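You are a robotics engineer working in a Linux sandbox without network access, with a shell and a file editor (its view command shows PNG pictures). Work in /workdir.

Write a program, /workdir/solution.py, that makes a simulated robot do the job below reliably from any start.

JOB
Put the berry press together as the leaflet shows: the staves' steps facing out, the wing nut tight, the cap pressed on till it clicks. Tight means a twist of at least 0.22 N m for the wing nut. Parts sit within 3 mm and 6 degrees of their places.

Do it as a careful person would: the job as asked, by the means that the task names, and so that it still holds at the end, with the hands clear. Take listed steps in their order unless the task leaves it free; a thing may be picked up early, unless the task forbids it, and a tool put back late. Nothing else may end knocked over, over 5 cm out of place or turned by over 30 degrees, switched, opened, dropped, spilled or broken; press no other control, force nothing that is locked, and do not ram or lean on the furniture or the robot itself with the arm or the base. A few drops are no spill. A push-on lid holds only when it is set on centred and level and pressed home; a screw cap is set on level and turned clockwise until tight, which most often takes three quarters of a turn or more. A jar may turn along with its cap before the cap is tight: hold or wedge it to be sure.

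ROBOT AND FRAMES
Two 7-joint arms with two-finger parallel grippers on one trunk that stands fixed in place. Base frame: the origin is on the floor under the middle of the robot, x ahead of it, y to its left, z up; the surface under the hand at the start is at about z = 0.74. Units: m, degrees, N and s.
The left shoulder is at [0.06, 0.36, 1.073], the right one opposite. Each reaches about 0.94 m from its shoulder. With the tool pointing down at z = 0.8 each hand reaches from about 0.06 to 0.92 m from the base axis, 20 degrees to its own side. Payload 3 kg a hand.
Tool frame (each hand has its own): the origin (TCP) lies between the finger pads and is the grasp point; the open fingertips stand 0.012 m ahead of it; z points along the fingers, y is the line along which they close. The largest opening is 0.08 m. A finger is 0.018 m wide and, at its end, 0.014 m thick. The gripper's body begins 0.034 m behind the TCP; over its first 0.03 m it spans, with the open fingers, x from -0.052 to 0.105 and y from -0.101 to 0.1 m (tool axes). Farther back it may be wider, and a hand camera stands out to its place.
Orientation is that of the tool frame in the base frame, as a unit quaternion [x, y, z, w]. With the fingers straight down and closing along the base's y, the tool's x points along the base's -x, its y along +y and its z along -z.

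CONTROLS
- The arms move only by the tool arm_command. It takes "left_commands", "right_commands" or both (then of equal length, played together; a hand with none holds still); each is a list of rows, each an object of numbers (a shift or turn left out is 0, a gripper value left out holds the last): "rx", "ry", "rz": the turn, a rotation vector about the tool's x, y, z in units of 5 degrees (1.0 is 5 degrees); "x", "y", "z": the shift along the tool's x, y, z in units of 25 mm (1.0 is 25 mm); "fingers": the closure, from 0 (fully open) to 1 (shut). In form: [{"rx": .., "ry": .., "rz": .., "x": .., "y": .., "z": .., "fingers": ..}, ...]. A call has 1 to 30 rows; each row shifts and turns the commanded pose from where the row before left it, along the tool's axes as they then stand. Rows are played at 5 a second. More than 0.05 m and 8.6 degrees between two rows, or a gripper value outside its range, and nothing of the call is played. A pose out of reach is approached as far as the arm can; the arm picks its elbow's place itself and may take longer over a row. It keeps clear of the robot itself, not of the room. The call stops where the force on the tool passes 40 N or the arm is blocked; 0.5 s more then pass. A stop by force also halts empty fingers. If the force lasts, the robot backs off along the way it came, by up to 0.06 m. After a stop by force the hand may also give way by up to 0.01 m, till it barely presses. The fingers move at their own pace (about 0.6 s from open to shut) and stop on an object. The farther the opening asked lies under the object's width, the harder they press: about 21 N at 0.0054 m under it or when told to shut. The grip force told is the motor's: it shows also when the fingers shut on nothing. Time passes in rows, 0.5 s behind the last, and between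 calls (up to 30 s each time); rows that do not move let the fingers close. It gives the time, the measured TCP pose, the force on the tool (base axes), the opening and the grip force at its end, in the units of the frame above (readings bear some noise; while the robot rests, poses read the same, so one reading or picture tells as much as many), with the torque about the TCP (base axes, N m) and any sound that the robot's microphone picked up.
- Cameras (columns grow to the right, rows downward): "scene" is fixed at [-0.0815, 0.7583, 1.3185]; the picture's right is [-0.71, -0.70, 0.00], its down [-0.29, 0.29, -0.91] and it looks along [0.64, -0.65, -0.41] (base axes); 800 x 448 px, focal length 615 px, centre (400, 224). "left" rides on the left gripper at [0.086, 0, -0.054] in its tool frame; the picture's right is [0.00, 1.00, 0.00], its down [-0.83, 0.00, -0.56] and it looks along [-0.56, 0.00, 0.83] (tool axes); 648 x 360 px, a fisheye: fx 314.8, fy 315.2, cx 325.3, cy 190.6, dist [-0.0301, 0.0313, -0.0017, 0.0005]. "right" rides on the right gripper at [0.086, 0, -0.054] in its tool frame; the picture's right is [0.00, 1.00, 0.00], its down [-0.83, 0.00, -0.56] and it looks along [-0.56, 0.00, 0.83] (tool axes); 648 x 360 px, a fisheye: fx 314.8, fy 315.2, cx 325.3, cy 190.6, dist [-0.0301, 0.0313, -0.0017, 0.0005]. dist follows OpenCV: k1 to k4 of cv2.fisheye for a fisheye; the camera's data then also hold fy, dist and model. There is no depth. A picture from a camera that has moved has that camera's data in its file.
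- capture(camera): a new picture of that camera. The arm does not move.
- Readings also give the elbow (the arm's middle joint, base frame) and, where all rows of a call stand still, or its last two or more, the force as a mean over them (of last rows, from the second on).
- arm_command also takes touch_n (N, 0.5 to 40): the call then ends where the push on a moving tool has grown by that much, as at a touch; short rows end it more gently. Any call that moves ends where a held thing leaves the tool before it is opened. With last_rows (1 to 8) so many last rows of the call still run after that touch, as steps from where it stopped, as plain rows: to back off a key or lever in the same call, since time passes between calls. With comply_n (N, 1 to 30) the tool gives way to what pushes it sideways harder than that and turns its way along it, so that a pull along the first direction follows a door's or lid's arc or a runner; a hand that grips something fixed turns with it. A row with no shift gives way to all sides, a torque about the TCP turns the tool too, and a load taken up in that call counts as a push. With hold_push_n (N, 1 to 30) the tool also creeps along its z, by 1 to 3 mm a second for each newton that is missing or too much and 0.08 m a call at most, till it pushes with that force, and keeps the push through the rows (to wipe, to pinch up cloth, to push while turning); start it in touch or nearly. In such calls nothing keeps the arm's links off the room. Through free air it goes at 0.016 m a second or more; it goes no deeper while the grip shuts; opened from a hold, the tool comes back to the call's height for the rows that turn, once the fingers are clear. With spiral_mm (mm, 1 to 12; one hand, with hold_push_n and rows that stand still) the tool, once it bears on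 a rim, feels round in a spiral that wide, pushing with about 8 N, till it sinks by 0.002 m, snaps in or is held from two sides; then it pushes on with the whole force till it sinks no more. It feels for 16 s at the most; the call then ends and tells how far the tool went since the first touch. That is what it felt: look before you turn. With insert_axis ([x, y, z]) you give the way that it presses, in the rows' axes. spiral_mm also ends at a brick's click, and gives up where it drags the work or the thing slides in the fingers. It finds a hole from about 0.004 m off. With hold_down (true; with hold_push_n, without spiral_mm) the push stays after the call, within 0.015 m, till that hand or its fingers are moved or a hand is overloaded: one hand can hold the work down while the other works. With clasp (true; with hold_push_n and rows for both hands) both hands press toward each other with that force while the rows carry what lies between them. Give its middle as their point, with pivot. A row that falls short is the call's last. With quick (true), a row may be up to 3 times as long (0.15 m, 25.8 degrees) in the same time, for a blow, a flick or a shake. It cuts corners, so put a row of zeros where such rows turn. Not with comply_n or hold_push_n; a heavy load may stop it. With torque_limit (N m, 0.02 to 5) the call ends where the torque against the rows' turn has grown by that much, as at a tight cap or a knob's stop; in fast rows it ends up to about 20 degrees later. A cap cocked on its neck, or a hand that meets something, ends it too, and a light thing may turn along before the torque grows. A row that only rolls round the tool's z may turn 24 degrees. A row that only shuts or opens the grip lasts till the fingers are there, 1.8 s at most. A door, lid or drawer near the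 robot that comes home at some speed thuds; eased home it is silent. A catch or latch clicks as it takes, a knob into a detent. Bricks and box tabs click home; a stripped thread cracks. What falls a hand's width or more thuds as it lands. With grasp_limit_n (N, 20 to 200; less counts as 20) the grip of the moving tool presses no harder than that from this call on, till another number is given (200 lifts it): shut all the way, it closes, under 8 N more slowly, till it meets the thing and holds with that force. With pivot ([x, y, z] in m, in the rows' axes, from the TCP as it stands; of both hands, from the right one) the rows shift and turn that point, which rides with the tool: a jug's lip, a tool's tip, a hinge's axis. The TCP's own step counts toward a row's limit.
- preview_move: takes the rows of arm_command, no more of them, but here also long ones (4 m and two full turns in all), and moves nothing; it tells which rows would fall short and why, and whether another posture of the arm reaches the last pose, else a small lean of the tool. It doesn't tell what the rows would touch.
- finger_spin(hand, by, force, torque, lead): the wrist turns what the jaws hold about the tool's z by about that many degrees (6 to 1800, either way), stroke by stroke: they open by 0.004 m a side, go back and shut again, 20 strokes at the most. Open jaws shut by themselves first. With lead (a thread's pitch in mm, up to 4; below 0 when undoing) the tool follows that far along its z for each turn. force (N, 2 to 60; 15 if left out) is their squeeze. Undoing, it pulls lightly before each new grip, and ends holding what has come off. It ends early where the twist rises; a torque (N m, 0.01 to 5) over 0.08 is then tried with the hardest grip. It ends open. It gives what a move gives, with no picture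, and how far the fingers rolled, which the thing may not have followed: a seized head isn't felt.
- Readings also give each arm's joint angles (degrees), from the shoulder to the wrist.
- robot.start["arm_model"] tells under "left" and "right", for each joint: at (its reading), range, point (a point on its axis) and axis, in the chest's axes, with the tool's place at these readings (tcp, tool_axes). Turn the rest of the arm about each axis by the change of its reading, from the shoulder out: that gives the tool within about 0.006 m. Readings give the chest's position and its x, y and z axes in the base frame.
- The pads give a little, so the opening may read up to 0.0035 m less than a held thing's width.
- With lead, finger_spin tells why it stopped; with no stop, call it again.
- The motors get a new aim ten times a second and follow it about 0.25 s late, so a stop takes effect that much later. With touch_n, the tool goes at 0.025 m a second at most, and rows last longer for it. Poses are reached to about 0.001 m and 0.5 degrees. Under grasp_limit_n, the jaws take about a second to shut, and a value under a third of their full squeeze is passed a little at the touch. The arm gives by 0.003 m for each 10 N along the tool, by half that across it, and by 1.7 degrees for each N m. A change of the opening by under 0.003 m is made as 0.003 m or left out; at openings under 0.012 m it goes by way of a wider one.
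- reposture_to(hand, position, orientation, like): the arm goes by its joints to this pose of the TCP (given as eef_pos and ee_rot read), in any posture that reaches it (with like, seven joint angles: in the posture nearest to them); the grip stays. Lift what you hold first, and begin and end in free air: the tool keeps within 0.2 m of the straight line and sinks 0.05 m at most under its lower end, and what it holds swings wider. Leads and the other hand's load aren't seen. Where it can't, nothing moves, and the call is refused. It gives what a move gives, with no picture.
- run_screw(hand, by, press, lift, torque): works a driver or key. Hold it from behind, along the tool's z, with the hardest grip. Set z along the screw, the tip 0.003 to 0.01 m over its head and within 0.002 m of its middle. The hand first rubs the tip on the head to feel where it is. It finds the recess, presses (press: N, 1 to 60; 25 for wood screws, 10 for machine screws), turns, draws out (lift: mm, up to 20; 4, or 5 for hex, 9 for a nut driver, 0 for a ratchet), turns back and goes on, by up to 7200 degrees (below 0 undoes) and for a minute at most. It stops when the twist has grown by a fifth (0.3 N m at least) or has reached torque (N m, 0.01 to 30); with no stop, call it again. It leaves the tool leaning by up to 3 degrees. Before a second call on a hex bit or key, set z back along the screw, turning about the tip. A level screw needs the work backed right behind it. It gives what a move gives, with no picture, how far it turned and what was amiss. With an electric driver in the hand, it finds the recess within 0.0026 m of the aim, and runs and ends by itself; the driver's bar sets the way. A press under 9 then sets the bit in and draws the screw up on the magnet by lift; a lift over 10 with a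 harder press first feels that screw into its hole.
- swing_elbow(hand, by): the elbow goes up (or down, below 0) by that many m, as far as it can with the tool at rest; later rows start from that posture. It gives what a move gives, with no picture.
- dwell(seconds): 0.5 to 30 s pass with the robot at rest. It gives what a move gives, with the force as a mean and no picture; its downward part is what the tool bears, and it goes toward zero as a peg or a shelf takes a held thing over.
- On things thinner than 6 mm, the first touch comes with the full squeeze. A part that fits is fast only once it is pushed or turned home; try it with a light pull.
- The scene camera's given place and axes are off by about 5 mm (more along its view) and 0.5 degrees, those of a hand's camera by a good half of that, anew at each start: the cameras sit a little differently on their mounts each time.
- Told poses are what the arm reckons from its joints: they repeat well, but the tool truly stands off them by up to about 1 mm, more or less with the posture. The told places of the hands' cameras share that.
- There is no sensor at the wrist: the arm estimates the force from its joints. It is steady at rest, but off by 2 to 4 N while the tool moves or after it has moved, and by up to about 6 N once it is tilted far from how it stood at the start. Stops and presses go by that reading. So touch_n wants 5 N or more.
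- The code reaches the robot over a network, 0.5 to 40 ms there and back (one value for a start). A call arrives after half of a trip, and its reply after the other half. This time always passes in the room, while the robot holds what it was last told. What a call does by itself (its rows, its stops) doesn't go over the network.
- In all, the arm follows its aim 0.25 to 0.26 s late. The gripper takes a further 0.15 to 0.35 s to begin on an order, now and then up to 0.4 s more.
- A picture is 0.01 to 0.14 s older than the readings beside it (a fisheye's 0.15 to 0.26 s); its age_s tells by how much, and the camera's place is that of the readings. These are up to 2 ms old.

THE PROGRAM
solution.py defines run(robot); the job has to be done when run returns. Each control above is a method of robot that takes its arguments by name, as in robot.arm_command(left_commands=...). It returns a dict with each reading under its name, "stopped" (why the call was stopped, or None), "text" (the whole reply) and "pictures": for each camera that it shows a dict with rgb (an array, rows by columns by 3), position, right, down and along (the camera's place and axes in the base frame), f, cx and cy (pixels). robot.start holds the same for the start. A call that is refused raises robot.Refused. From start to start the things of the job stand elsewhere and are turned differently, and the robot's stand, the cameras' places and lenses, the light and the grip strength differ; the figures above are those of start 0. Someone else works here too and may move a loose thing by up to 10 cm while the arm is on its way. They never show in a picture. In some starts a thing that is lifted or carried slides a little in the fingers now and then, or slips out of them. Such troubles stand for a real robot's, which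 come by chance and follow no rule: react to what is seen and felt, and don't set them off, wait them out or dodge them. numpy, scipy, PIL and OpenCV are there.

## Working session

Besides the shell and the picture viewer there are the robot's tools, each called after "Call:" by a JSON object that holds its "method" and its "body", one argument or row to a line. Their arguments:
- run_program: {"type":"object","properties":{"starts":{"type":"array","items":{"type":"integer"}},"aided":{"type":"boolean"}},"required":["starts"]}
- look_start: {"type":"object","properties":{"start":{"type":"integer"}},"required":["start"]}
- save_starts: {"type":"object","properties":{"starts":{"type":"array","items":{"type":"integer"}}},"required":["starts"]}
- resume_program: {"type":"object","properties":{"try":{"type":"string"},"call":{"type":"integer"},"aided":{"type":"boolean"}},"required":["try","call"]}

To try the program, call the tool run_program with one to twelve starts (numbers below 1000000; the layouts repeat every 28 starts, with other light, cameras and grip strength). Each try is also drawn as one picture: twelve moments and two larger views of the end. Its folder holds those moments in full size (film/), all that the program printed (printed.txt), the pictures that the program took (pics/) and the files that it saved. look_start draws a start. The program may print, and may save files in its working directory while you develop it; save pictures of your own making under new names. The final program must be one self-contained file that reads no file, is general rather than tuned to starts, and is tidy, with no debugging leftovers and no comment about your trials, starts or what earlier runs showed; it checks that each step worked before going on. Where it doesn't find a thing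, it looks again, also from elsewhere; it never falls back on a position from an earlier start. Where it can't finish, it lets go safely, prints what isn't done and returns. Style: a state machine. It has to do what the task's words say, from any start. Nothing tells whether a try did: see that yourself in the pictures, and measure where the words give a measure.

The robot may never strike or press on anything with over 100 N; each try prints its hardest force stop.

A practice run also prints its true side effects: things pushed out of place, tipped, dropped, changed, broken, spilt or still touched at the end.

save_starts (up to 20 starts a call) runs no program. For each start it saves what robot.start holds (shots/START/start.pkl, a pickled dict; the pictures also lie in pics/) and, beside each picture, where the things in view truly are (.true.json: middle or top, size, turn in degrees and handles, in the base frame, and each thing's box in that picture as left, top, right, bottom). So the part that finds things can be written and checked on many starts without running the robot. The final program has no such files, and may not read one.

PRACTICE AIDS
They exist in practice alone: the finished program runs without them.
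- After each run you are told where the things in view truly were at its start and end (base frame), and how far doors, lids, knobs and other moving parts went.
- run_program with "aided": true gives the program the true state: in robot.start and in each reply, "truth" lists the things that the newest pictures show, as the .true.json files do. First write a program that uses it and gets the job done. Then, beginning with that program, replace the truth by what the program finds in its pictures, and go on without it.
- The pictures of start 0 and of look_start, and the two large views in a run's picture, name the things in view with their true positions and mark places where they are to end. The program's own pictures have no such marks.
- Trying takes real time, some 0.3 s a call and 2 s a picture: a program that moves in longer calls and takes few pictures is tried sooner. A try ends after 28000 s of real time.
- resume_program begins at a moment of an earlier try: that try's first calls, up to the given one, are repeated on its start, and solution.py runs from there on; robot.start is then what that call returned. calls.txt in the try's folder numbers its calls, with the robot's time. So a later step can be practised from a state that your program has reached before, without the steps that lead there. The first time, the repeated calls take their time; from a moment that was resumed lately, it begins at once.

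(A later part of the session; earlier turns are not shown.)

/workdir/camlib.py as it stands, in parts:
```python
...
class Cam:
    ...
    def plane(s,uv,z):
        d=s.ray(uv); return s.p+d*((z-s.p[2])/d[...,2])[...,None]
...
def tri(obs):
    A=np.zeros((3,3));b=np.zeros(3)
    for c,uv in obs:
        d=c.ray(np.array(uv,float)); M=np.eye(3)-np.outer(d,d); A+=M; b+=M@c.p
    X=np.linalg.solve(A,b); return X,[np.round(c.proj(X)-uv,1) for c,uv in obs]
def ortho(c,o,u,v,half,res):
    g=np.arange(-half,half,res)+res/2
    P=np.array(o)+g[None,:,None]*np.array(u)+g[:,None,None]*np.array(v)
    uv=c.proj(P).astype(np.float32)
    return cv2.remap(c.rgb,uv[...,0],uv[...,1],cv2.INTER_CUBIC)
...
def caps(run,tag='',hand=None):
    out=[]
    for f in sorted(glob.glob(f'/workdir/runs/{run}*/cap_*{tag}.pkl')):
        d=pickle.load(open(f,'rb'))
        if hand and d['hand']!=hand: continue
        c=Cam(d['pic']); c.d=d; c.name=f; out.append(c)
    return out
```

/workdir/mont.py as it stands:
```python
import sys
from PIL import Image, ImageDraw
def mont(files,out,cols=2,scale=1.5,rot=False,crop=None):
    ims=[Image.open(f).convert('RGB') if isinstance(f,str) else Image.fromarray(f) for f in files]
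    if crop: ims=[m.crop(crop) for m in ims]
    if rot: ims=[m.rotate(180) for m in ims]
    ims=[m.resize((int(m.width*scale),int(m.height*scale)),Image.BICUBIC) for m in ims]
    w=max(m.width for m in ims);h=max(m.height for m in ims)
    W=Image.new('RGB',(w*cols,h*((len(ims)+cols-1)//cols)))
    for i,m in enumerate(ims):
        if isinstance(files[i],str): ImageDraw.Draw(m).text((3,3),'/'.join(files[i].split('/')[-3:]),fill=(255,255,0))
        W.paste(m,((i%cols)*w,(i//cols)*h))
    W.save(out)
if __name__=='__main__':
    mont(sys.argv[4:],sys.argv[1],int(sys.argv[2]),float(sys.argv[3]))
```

View /workdir/pics/a.png

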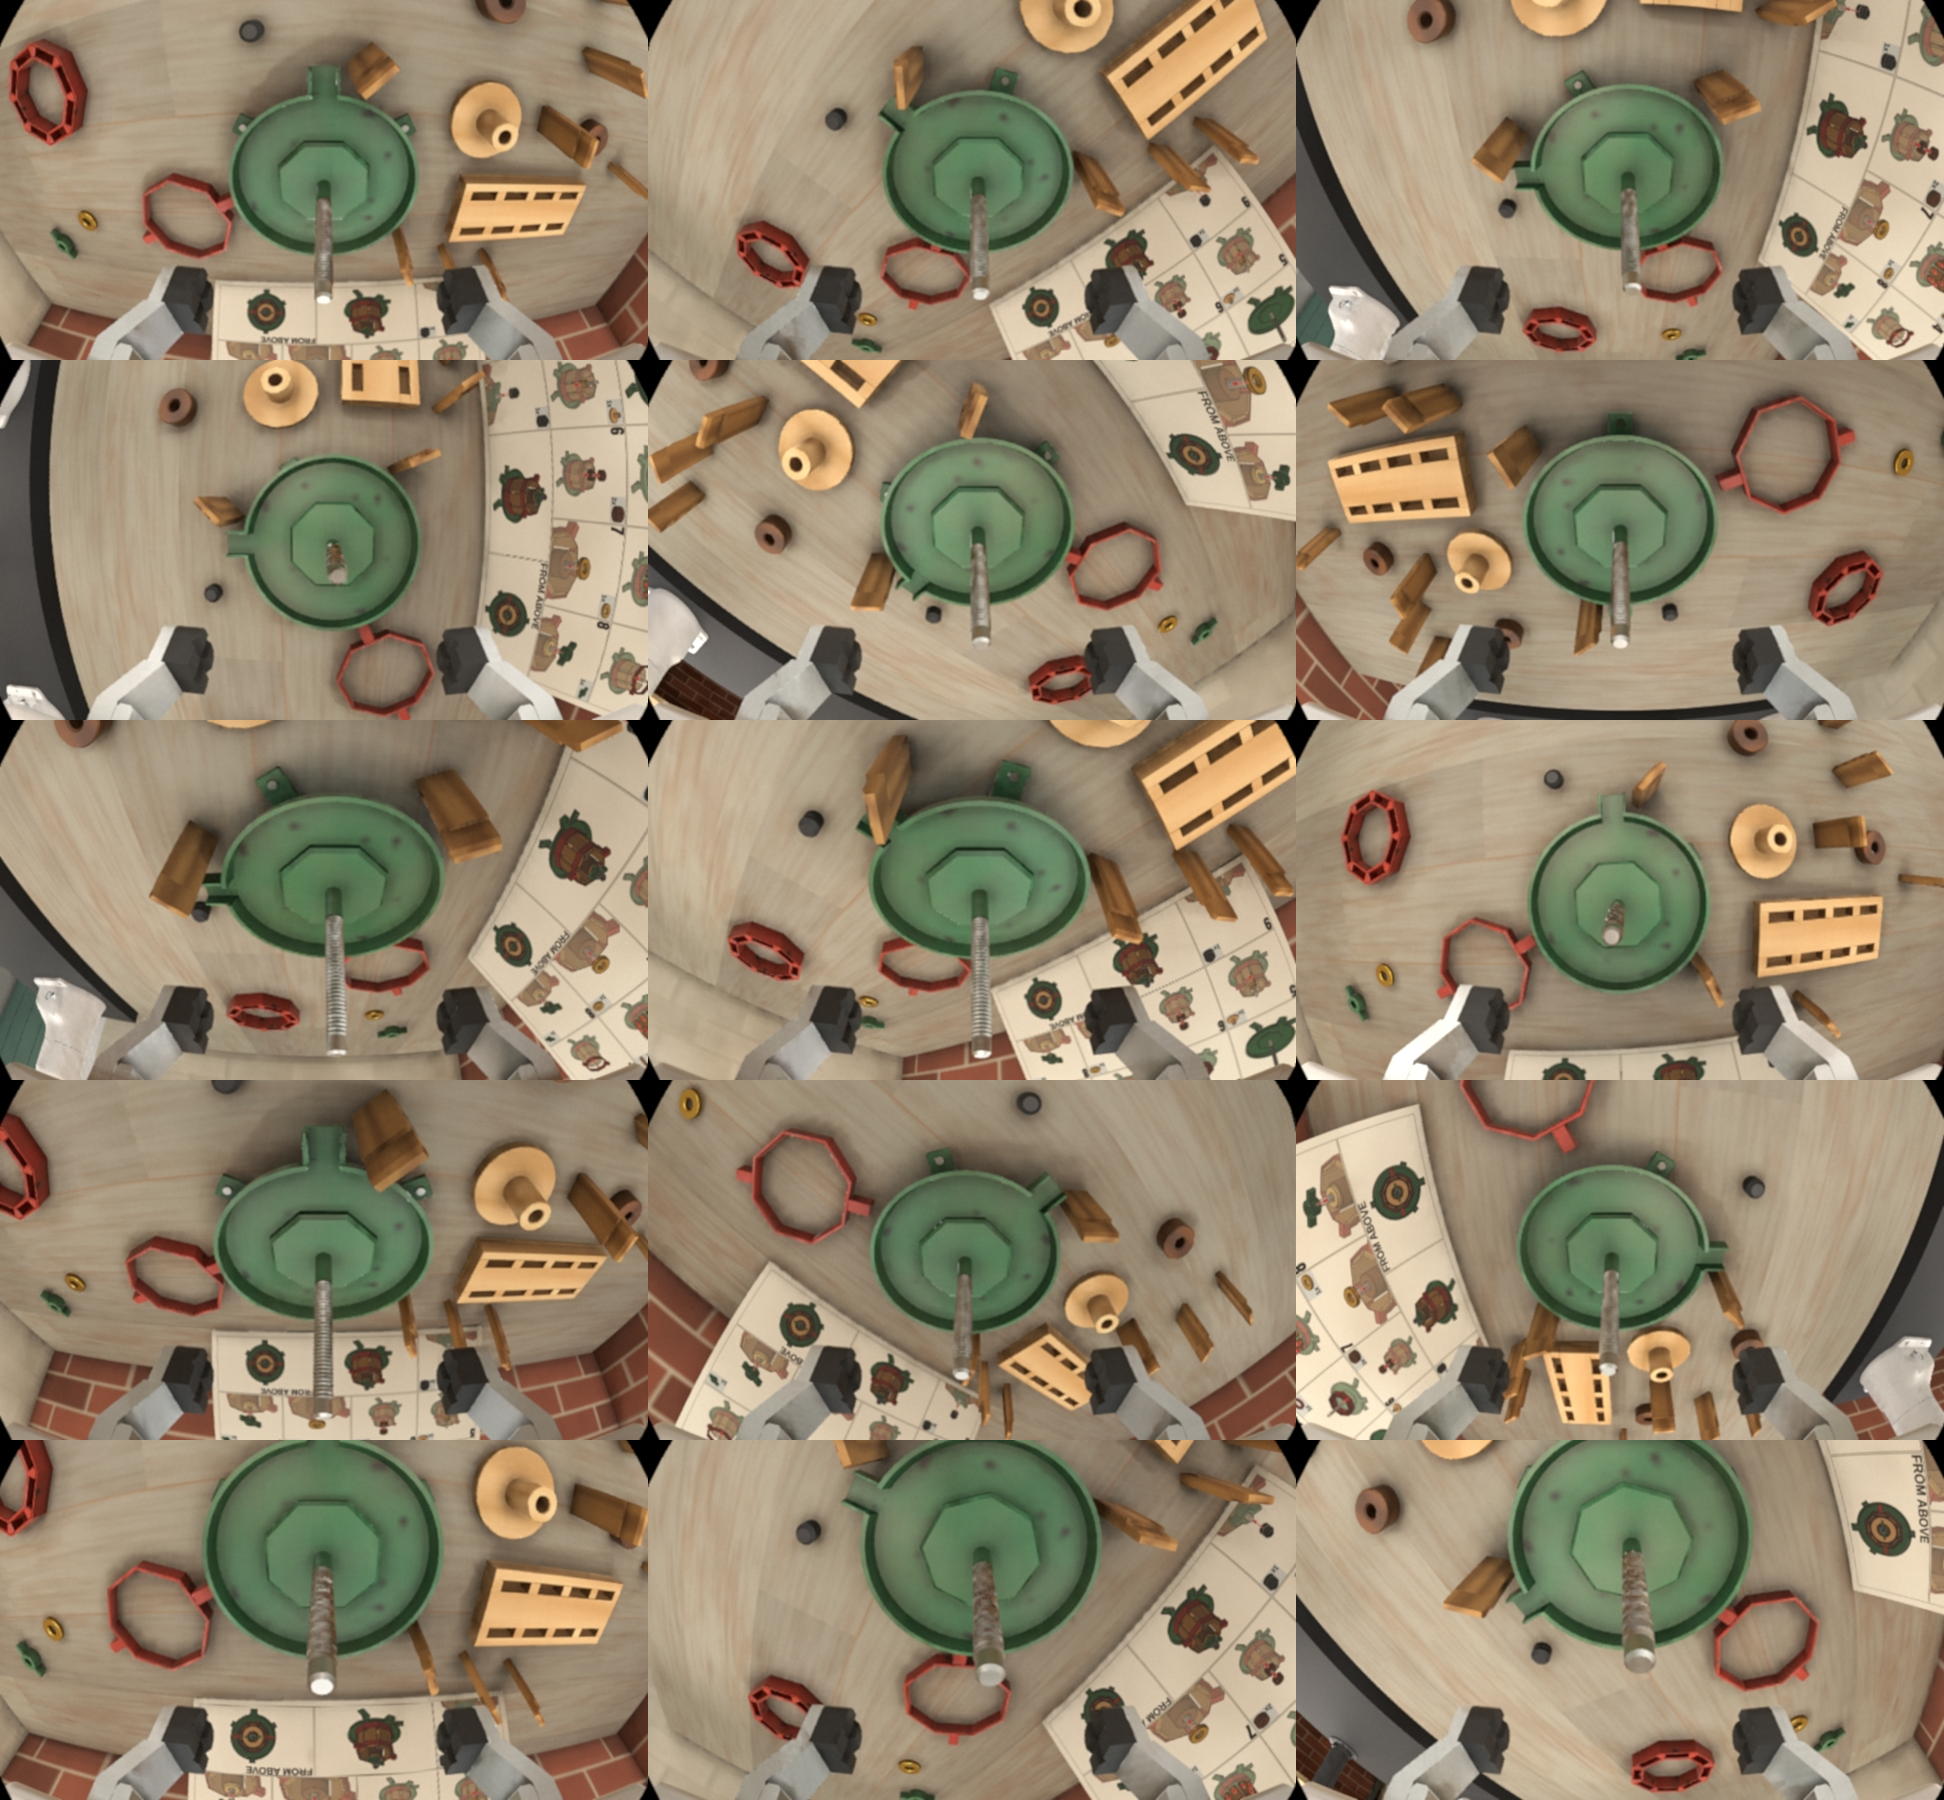

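View /workdir/pics/b.png

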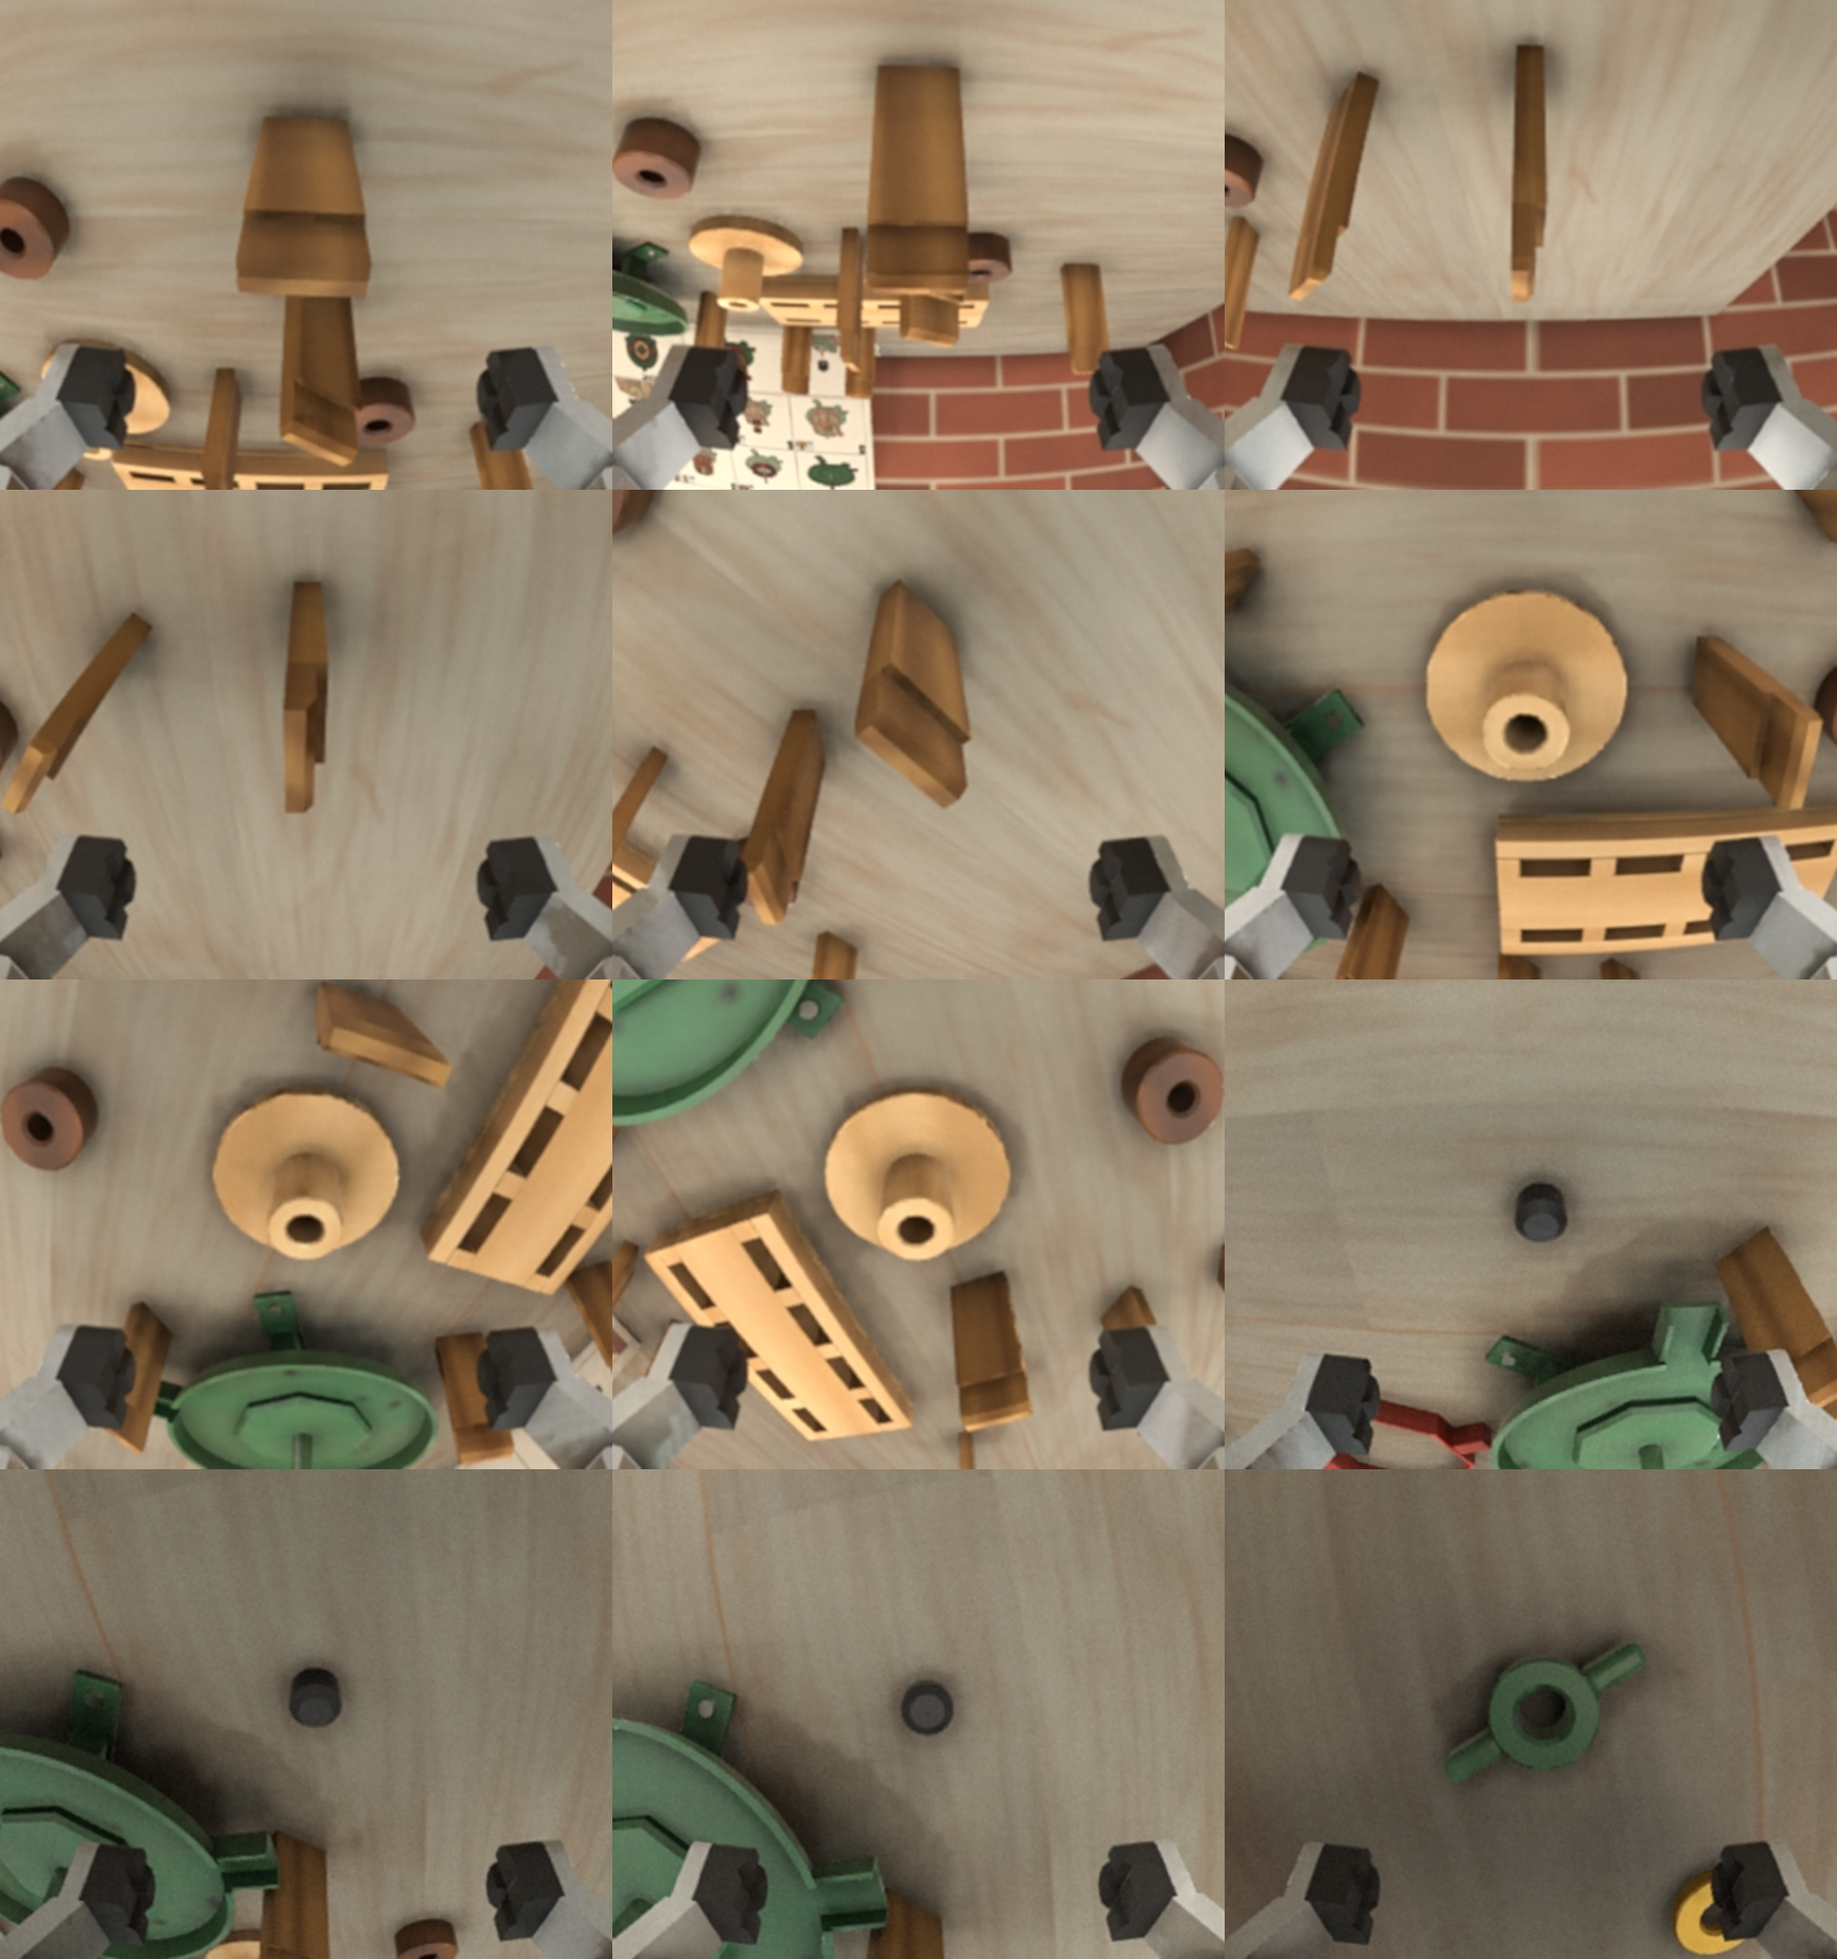

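```bash
cd /workdir; python3 - <<'E'
from camlib import *
np.set_printoptions(linewidth=220)
c=caps('005','stave')[3]
print(c.rgb[110,308:350].T)
c=caps('005','ring')[0]
print(c.rgb[190,205:260].T)
from mont import *
C=caps('005','stave')
mont([C[2].rgb[50:250,290:360],C[3].rgb[80:280,290:360],C[0].rgb[90:250,265:385],C[1].rgb[70:250,275:375]],'pics/a.png',4,4)
C=caps('005','ring')
im=ortho(C[2],[0.56,-0.305,0.764],[1,0,0],[0,1,0],0.09,0.0002)
C=caps('005','hoop')
im2=ortho(C[2],[0.756,-0.132,0.758],[1,0,0],[0,1,0],0.09,0.0002)
mont([im,im2],'pics/b.png',2,1)
E
```

```text
[[114 112 110 107 104 104 103  94  84  81  80  80  82  84  85  89  91  94  94  95  95  96  95  97  98  97  96  95  94  93  91  92  94  96  99 102 106 109 112 116 119 122]
 [102 101  99  96  95  93  91  78  63  55  53  53  55  56  58  61  63  66  65  66  65  66  66  66  68  68  69  72  77  80  82  83  84  86  88  90  95  98 101 104 108 110]
 [ 86  84  83  80  79  78  74  60  43  34  30  30  32  33  33  35  37  38  37  37  36  37  36  37  39  40  43  50  59  66  68  69  70  72  74  75  80  83  85  88  91  92]]
[[ 83  80  81  86  93  99 100  82  62  68  97 119 126 124 121 120 121 121 122 122 124 120 122 124 124 122 120 121 122 122 120 115  99  76  66  89 103 102  93  76  63  60  60  64  65  67  66  63  58  54  51  54  54  54
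   56]
 [ 76  71  72  70  67  65  59  40  20  23  48  61  65  63  60  58  58  58  59  61  61  59  61  64  65  60  59  60  61  62  59  57  46  27  23  50  65  67  61  44  34  32  30  35  36  38  36  34  31  26  25  30  30  32
   37]
 [ 63  60  63  60  57  55  51  33  15  19  43  55  56  54  52  51  50  51  51  52  53  50  53  56  55  54  52  53  55  56  54  52  41  21  16  42  58  59  53  36  26  25  25  30  29  31  31  28  26  21  20  23  23  25
   31]]
```

View /workdir/pics/a.png

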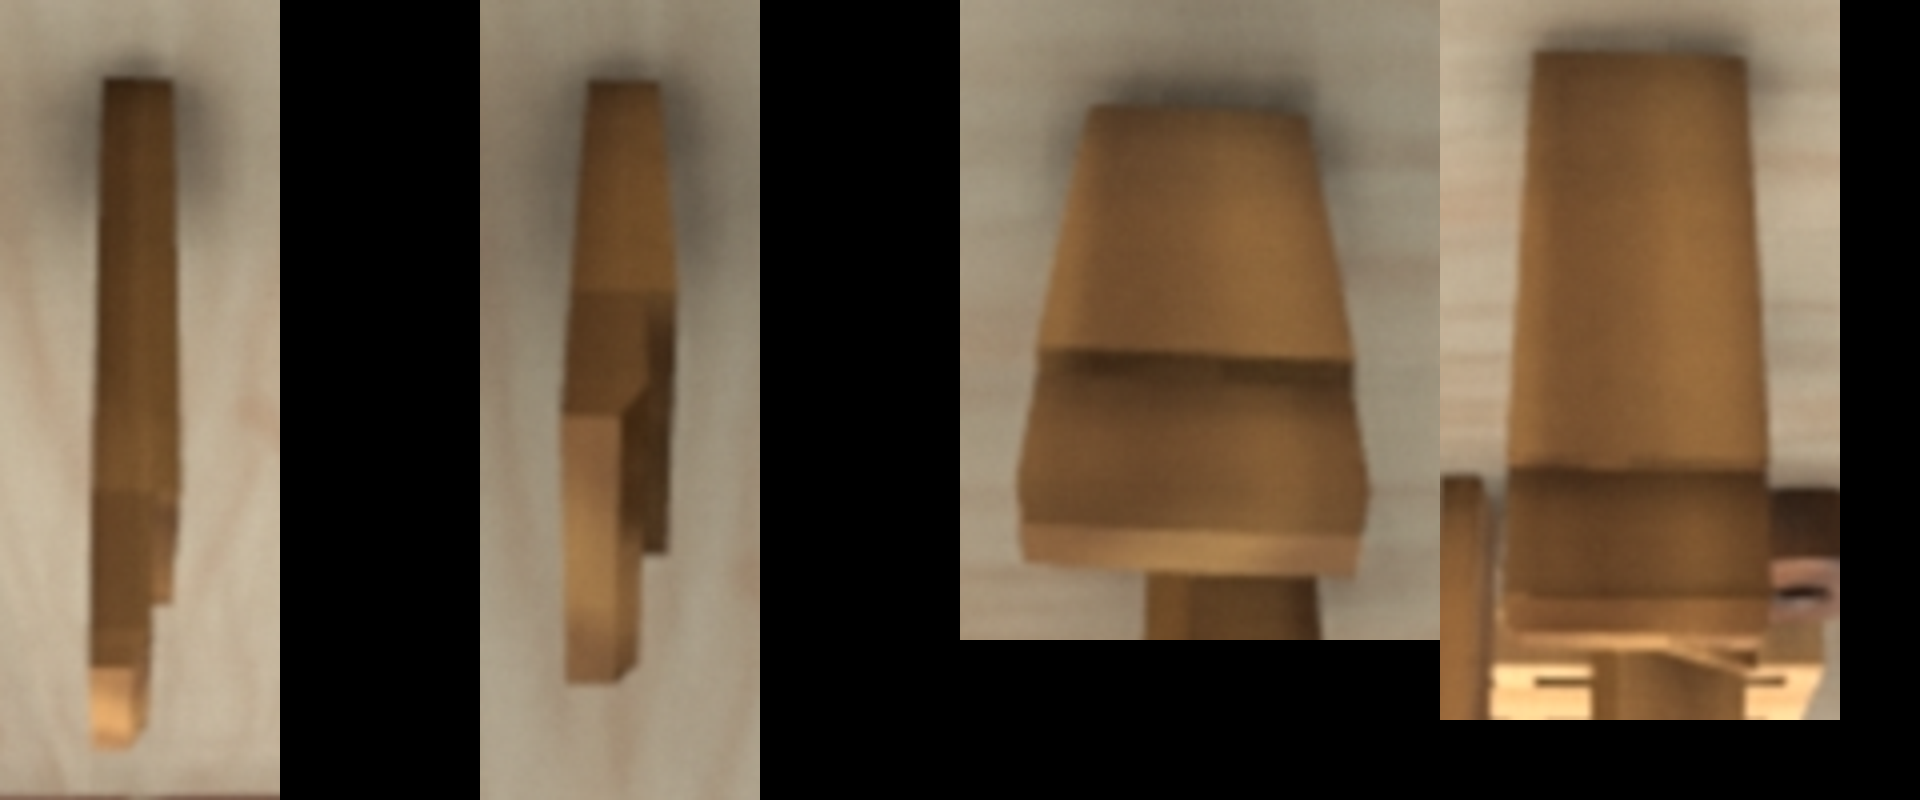

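View /workdir/pics/b.png

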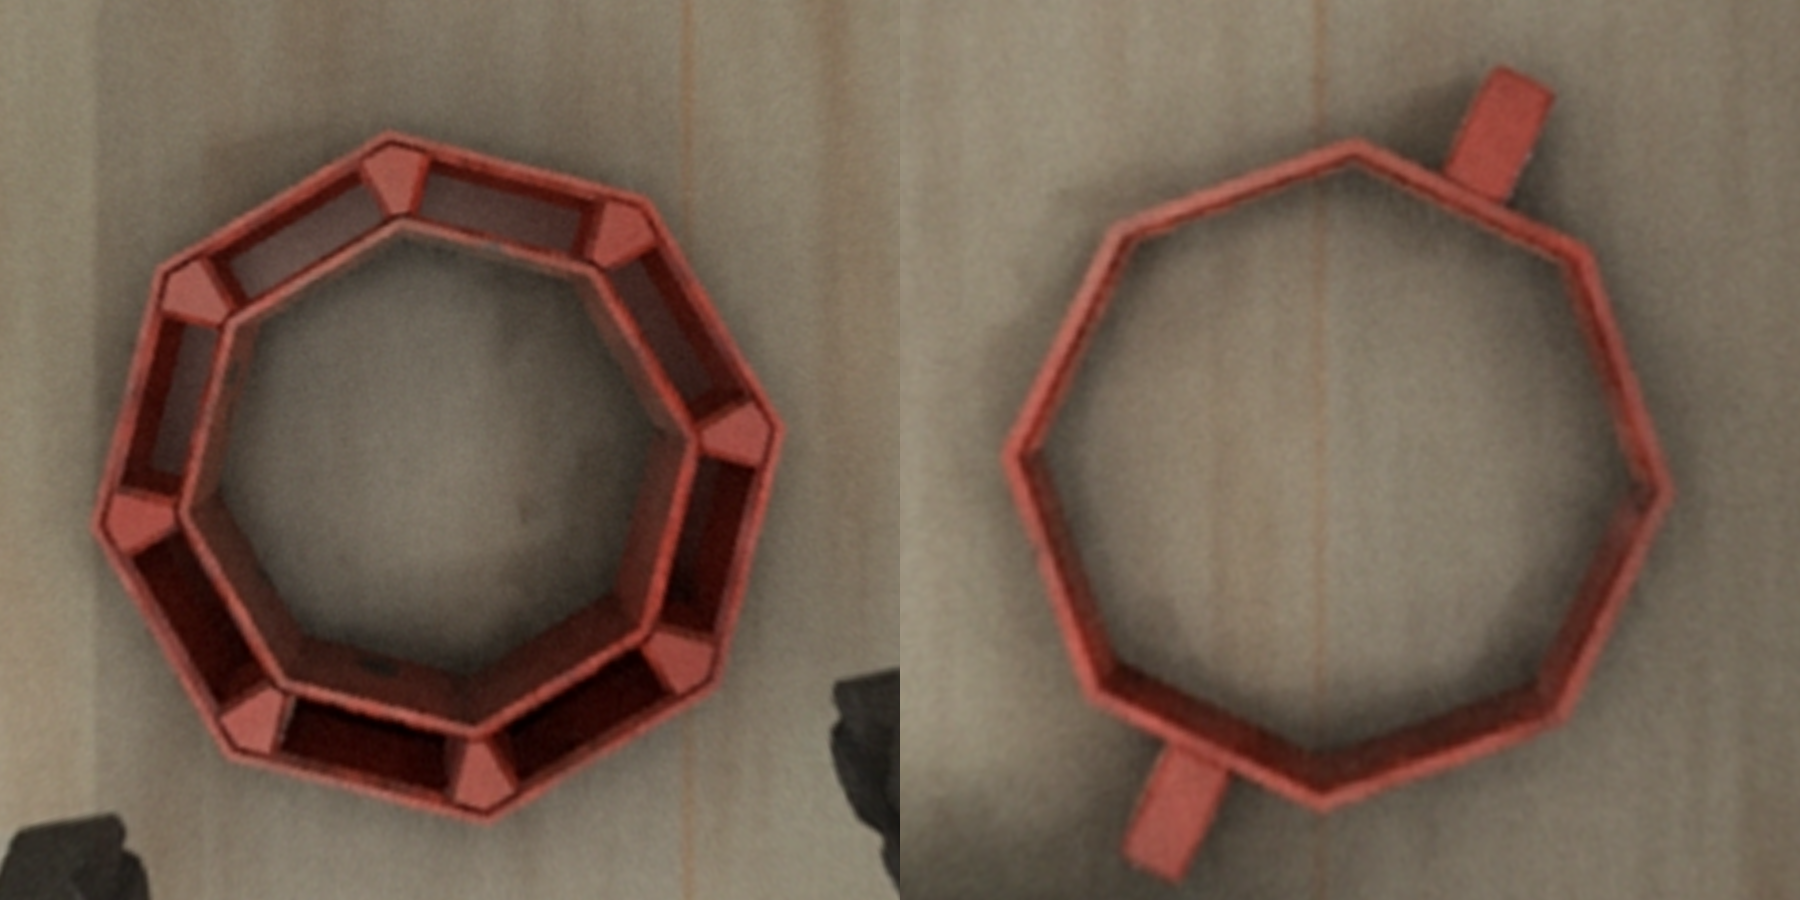

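```bash
mkdir -p /workdir/src; cd /workdir; cat > src/a_head.py <<'E'
"""Puts the berry press together as its leaflet shows.

The hand cameras are calibrated on the press's base, and every part is found by fitting its shape to the pictures.
A state machine takes the parts in the leaflet's order: find, pick, carry, fit, check.
"""
import itertools
import re

import cv2
import numpy as np
from scipy import ndimage
from scipy.spatial.transform import Rotation

MM = 0.001
TABLE_Z = 0.74
UP = np.array([0.0, 0.0, 1.0])


# ---------------------------------------------------------------- poses (4 x 4 matrices)

def turn(axis, degrees):
    return Rotation.from_euler(axis, degrees, degrees=True).as_matrix()


def pose(position=(0, 0, 0), axes=None):
    matrix = np.eye(4)
    matrix[:3, 3] = position
    if axes is not None:
        matrix[:3, :3] = axes
    return matrix


def flat_pose(x, y, z, yaw=0.0):
    return pose((x, y, z), turn("z", yaw))


def twist(six):
    """The pose for a shift (m) and a rotation vector (rad)."""
    return pose(six[:3], Rotation.from_rotvec(six[3:]).as_matrix())


def inverse(matrix):
    axes = matrix[:3, :3].T
    return pose(-axes @ matrix[:3, 3], axes)


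def apply(matrix, points):
    return np.asarray(points, float) @ matrix[:3, :3].T + matrix[:3, 3]


def shifted(matrix, shift):
    return pose(matrix[:3, 3] + shift, matrix[:3, :3])


def yaw_of(matrix):
    return float(np.degrees(np.arctan2(matrix[1, 0], matrix[0, 0])))


def tilt_of(matrix):
    return float(np.degrees(np.arccos(np.clip(matrix[2, 2], -1, 1))))


def angle_between(a, b):
    return float(np.degrees(np.arccos(np.clip((np.trace(a[:3, :3].T @ b[:3, :3]) - 1) / 2, -1, 1))))


def wrap(degrees, period=360.0):
    return (degrees + period / 2) % period - period / 2


def norm(vectors):
    return np.linalg.norm(vectors, axis=-1)


def unit(vectors):
    return vectors / (norm(vectors)[..., None] + 1e-12)

E
cat > src/b_shape.py <<'E'

# ---------------------------------------------------------------- shapes (built in mm, kept in m)

def lathe(profile, sides=24):
    """The faces of a solid of revolution. The profile (apothem, z) runs counter-clockwise; a flat side faces +x."""
    angles = (np.arange(sides) + 0.5) * 2 * np.pi / sides
    stretch = 1 / np.cos(np.pi / sides) if sides <= 8 else 2 / (1 + np.cos(np.pi / sides))
    rim = np.stack([np.cos(angles), np.sin(angles), 0 * angles], 1) * stretch
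    rings = [rim * r + UP * z for r, z in profile]
    faces = []
    for (r0, _), (r1, _), low, high in zip(profile, profile[1:] + profile[:1], rings, rings[1:] + rings[:1]):
        if r0 and r1:
            faces += [np.array([low[k - 1], low[k], high[k], high[k - 1]]) for k in range(sides)]
        elif r0 or r1:
            faces.append(low if r0 else high[::-1])
    return faces


def prism(outline, y0, y1):
    """The faces of an outline (x, z; counter-clockwise, star-shaped from its first corner) drawn out along y."""
    front, back = (np.array([(x, y, z) for x, z in outline], float) for y in (y0, y1))
    sides = [np.array([front[k], front[k - 1], back[k - 1], back[k]]) for k in range(len(outline))]
    return sides + [front, back[::-1]]


def box(x0, x1, y0, y1, z0, z1):
    return prism([(x0, z0), (x1, z0), (x1, z1), (x0, z1)], y0, y1)


def turned(faces, *yaws):
    return [face @ turn("z", yaw).T for yaw in yaws for face in faces]


class Shape:
    """A solid as flat faces, with its edges and the two face normals at each."""

    def __init__(self, faces):
        faces = [face * MM for face in faces]
        self.triangles = np.array([(f[0], f[k], f[k + 1]) for f in faces for k in range(1, len(f) - 1)])
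        self.corners = np.unique(np.round(np.concatenate(faces), 6), axis=0)
        open_edges, ends, normals = {}, [], []
        for face in faces:
            normal = np.cross(face, np.roll(face, -1, 0)).sum(0)
            normal = normal / norm(normal)
            keys = [tuple(np.round(corner, 7)) for corner in face]
            for k in range(len(face)):
                other = open_edges.pop((keys[k], keys[k - 1]), None)
                if other is None:
                    open_edges[keys[k - 1], keys[k]] = normal
                elif normal @ other < 0.9999:
                    ends.append((face[k - 1], face[k]))
                    normals.append((normal, other))
        self.ends, self.normals = np.array(ends), np.array(normals)
        self.sharp = (self.normals[:, 0] * self.normals[:, 1]).sum(1) < 0.8
        self.middle = (self.corners.min(0) + self.corners.max(0)) / 2
        self.radius = norm(self.corners - self.middle).max()

    def hit(self, origin, rays):
        """How far along each ray (in its own lengths) this solid is met; inf where it isn't."""
        reach = np.full(len(rays), np.inf)
        to_middle = self.middle - origin
        near = np.flatnonzero(norm(np.cross(unit(rays), to_middle)) < self.radius)
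        if len(near):
            a, b, c = (self.triangles - origin).transpose(1, 0, 2)
            volume = (a * np.cross(b, c)).sum(1)
            a, b, c, volume = (v[volume < 0] for v in (a, b, c, volume))
            u, v, w = (rays[near] @ np.cross(p, q).T for p, q in ((a, b), (b, c), (c, a)))
            inside = (u <= 0) & (v <= 0) & (w <= 0)
            reach[near] = np.where(inside, volume / np.minimum(u + v + w, -1e-30), np.inf).min(1, initial=np.inf)
        return reach


def first_hit(solids, origin, rays):
    """The nearest hit of each ray among solids, given as (shape, pose)."""
    reach = np.full(len(rays), np.inf)
    for shape, where in solids:
        reach = np.minimum(reach, shape.hit(apply(inverse(where), origin), rays @ where[:3, :3]))
    return reach

E
cat > geo.py <<'E'
# dev: measure dimensions
import sys,pickle,glob
exec(open('/workdir/src/a_head.py').read()); exec(open('/workdir/src/b_shape.py').read())
from camlib import Cam,caps
from mont import mont
from scipy.optimize import least_squares
np.set_printoptions(suppress=True,precision=3,linewidth=200)
def campose(c): return pose(c.p,c.R)
def proj(c,T,P):
    c2=Cam.__new__(Cam); c2.__dict__=dict(c.__dict__); c2.p=T[:3,3]; c2.R=T[:3,:3]; return c2.proj(P)
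def samples(c,T,shape,W,spacing=4,extra=()):
    o=apply(inverse(W),T[:3,3]); mid=shape.ends.mean(1); f=((o-mid)[:,None]*shape.normals).sum(2)>0
    contour=f[:,0]!=f[:,1]; use=np.flatnonzero(contour|(f.all(1)&shape.sharp))
    uv=proj(c,T,apply(W,shape.ends[use])); L=norm(uv[:,1]-uv[:,0]); n=np.maximum(1,np.round(L/spacing)).astype(int)*(L>1.5)
    e=np.repeat(use,n); t=np.concatenate([(np.arange(k)+.5)/k for k in n if k])
    P=shape.ends[e,0]*(1-t[:,None])+shape.ends[e,1]*t[:,None]
    rays=P-o; vis=shape.hit(o,rays)*norm(rays)>norm(rays)-0.0006
    vis&=first_hit(extra,T[:3,3],apply(W,P)-T[:3,3])>1
    uv=proj(c,T,apply(W,P)); vis&=(uv[:,0]>8)&(uv[:,0]<640)&(uv[:,1]>8)&(uv[:,1]<352)&~((uv[:,1]>255)&((abs(uv[:,0]-150)<85)|(abs(uv[:,0]-505)<75)))
    return e[vis],t[vis]
def pts(shape,e,t): return shape.ends[e,0]*(1-t[:,None])+shape.ends[e,1]*t[:,None]
def measure(c,T,shape,W,e,t,rng):
    uv=proj(c,T,apply(W,pts(shape,e,t))); d=unit(proj(c,T,apply(W,pts(shape,e,t+0.01)))-uv); n=d[:,::-1]*[1,-1]
    s=np.arange(-rng-1,rng+1.01,0.25); img=cv2.GaussianBlur(c.rgb.astype(np.float32),(0,0),0.5); prof=0
    for k in (-1,0,1):
        q=(uv[:,None]+s[None,:,None]*n[:,None]+k*d[:,None]+OFF).astype(np.float32); prof=prof+cv2.remap(img,q[...,0],q[...,1],cv2.INTER_CUBIC)/3
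    g=norm(prof[:,6:]-prof[:,:-6])/1.5; s=s[3:-3]
    pk=(g[:,1:-1]>=g[:,:-2])&(g[:,1:-1]>g[:,2:]); sc=np.where(pk,g[:,1:-1]*np.exp(-0.5*(s[1:-1]/(0.7*rng))**2),0); k=sc.argmax(1)+1; i=np.arange(len(k))
    a,b,cc=g[i,k-1],g[i,k],g[i,k+1]; off=s[k]+0.25*0.5*(a-cc)/np.minimum(a-2*b+cc,-1e-6); w=np.clip((b-3)/8,0,1)*(sc.max(1)>0)
    off=np.clip(off,-rng-1,rng+1)
    return uv+n*off[:,None],n,w
OFF=0.0
def fit(C,build,dims,W0,free,mounts,fitmount=False,rngs=(6,4,3,2,2,1.5),dof=(0,1,5),draw=None,zoom=3):
    dims=dict(dims); hands=sorted(set(c.d['hand'] for c in C)); W=W0.copy()
    for rng in rngs:
        sh=build(dims); obs=[]
        for c in C:
            T=campose(c)@twist(mounts[c.d['hand']]); e,t=samples(c,T,sh,W); obs.append((e,t)+measure(c,T,sh,W,e,t,rng))
        cache={}
        def unpack(x):
            d=dict(dims); d.update({k:dims[k]+v for k,v in zip(free,x)}); x=x[len(free):]; s=np.zeros(6); s[list(dof)]=x[:len(dof)]; x=x[len(dof):]
            m={h:mounts[h]+(x[6*i:6*i+6]*[MM,MM,MM,.01,.01,.01] if fitmount else 0) for i,h in enumerate(hands)}
            return d,W@twist(s*[MM,MM,MM,.01,.01,.01]),m
        def res(x):
            d,W1,m=unpack(x); key=tuple(d.values())
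            if key not in cache: cache[key]=build(d)
            s=cache[key]; out=[]
            for c,(e,t,q,n,w) in zip(C,obs): out.append(((proj(c,campose(c)@twist(m[c.d['hand']]),apply(W1,pts(s,e,t)))-q)*n).sum(1)*w)
            return np.concatenate(out+[x*0.3])
        N=len(free)+len(dof)+6*len(hands)*fitmount
        def jac(x):
            r0=res(x); return np.stack([(res(x+0.01*v)-r0)/0.01 for v in np.eye(N)],1)
        r=least_squares(res,np.zeros(N),jac,loss='cauchy',f_scale=rng/4,max_nfev=5); dims,W,m=unpack(r.x); mounts.update(m)
    print('med res',np.median(abs(r.fun)).round(3),'pos',W[:3,3]*1000,'yaw',round(yaw_of(W),2),'tilt',round(tilt_of(W),2),{k:round(float(dims[k]),2) for k in free})
    if fitmount: print({h:(m[:3]*1000,np.degrees(m[3:])) for h,m in mounts.items()})
    if draw:
        ims=[]; sh=build(dims)
        for c in [C[i] for i in draw]:
            T=campose(c)@twist(mounts[c.d['hand']]); e,t=samples(c,T,sh,W,2); uv=proj(c,T,apply(W,pts(sh,e,t)))+OFF
            im=cv2.resize(c.rgb,None,fx=zoom,fy=zoom,interpolation=cv2.INTER_CUBIC); p=np.round((uv+0.5)*zoom-0.5).astype(int)
            for a,b in p: im[b:b+2,a:a+2]=(0,255,255)
            lo=np.maximum(p.min(0)-20,0);hi=p.max(0)+20; ims.append(im[lo[1]:hi[1],lo[0]:hi[0]])
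        mont(ims,'/workdir/pics/a.png',min(3,len(ims)),1)
    return dims,W
def base(d):
    f=lathe([(0,d['zb']),(d['ro2'],d['zb']),(d['ro'],d['zr']),(d['ri'],d['zr']),(d['ri2'],d['zf']),(0,d['zf'])],48)
    f+=lathe([(0,d['zf']+.01),(d['b'],d['zf']+.01),(d['b2'],d['zt']),(0,d['zt'])],8)
    f+=lathe([(0,d['zt']+.01),(d['rs'],d['zt']+.01),(d['rs'],d['zs']-2),(d['rs']-1.2,d['zs']),(0,d['zs'])],16)
    return Shape(f)
E
cat > g1.py <<'E'
from geo import *
M={'left':np.zeros(6),'right':np.zeros(6)}
C=caps('005','base')+caps('005','tip')
D=dict(zb=30,ro=90,ro2=90,ri=87,ri2=87,zr=52,zf=38,b=44,b2=44,zt=43,rs=7,zs=186)
from camlib import tri
L=caps('005','base','left')
print(tri([(L[0],(324,299)),(L[2],(1632-1296,287)),(L[5],(1620-1296,642-360)),(L[11],(1608-1296,1368-1080)),(L[8],(1612-1296,937-720))]))
for z in (0.78,0.79,0.80): print(z,L[0].plane(np.array([[229,180.],[418,180],[324,253]]),z),L[8].plane(np.array([[1529-1296,185.],[1708-1296,185]]),z))
E
python3 g1.py
```

```text
(array([0.68 , 0.05 , 0.916]), [array([ 1. , -3.4]), array([-0.3,  1.9]), array([1.5, 0.1]), array([3.1, 0.3]), array([1.9, 6. ])])
0.78 [[ 0.672 -0.05   0.78 ]
 [ 0.672  0.146  0.78 ]
 [ 0.777  0.048  0.78 ]] [[ 0.667 -0.049  0.78 ]
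 [ 0.68   0.144  0.78 ]]
0.79 [[ 0.666 -0.047  0.79 ]
 [ 0.666  0.143  0.79 ]
 [ 0.766  0.048  0.79 ]] [[ 0.666 -0.045  0.79 ]
 [ 0.678  0.142  0.79 ]]
0.8 [[ 0.659 -0.043  0.8  ]
 [ 0.66   0.139  0.8  ]
 [ 0.756  0.048  0.8  ]] [[ 0.665 -0.042  0.8  ]
 [ 0.677  0.139  0.8  ]]
```

```bash
cd /workdir; cat > g1.py <<'E'
from geo import *
M={'left':np.zeros(6),'right':np.zeros(6)}
C=caps('005','base')+caps('005','tip')
D=dict(zb=27,ro=95,ro2=94,ri=92,ri2=91,zr=45,zf=31,b=45,b2=44,zt=36,rs=7,zs=178)
W=flat_pose(0.68,0.05,0.74)
D,W=fit(C,base,D,W,['ro','zr','zs','zt'],M,True,rngs=(8,6,4))
D,W=fit(C,base,D,W,list(D),M,True,rngs=(4,3,2,2,1.5),draw=[0,3,6,9,15,23])
pickle.dump((M,D,W),open('m5.pkl','wb'))
E
time python3 g1.py
```

```text
med res 0.631 pos [680.718  50.005 740.   ] yaw -0.06 tilt 0.0 {'ro': 92.35, 'zr': 48.75, 'zs': 180.48, 'zt': 41.44}
{'left': (array([-0.291,  4.131,  0.758]), array([ 0.053,  0.338, -0.384])), 'right': (array([-1.891,  7.33 , -0.868]), array([ 1.834, -0.338,  0.626]))}
med res 0.365 pos [680.665  50.041 740.   ] yaw -0.26 tilt 0.0 {'zb': 34.88, 'ro': 92.28, 'ro2': 92.51, 'ri': 92.5, 'ri2': 89.11, 'zr': 49.71, 'zf': 34.9, 'b': 45.5, 'b2': 43.16, 'zt': 43.71, 'rs': 6.79, 'zs': 181.43}
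{'left': (array([-0.07 ,  5.021, -0.382]), array([ 0.07 ,  0.3  , -0.416])), 'right': (array([-1.399, -0.949, -2.665]), array([ 0.369, -0.441,  0.808]))}
real	0m10.369s
user	0m15.318s
sys	0m0.278s
```

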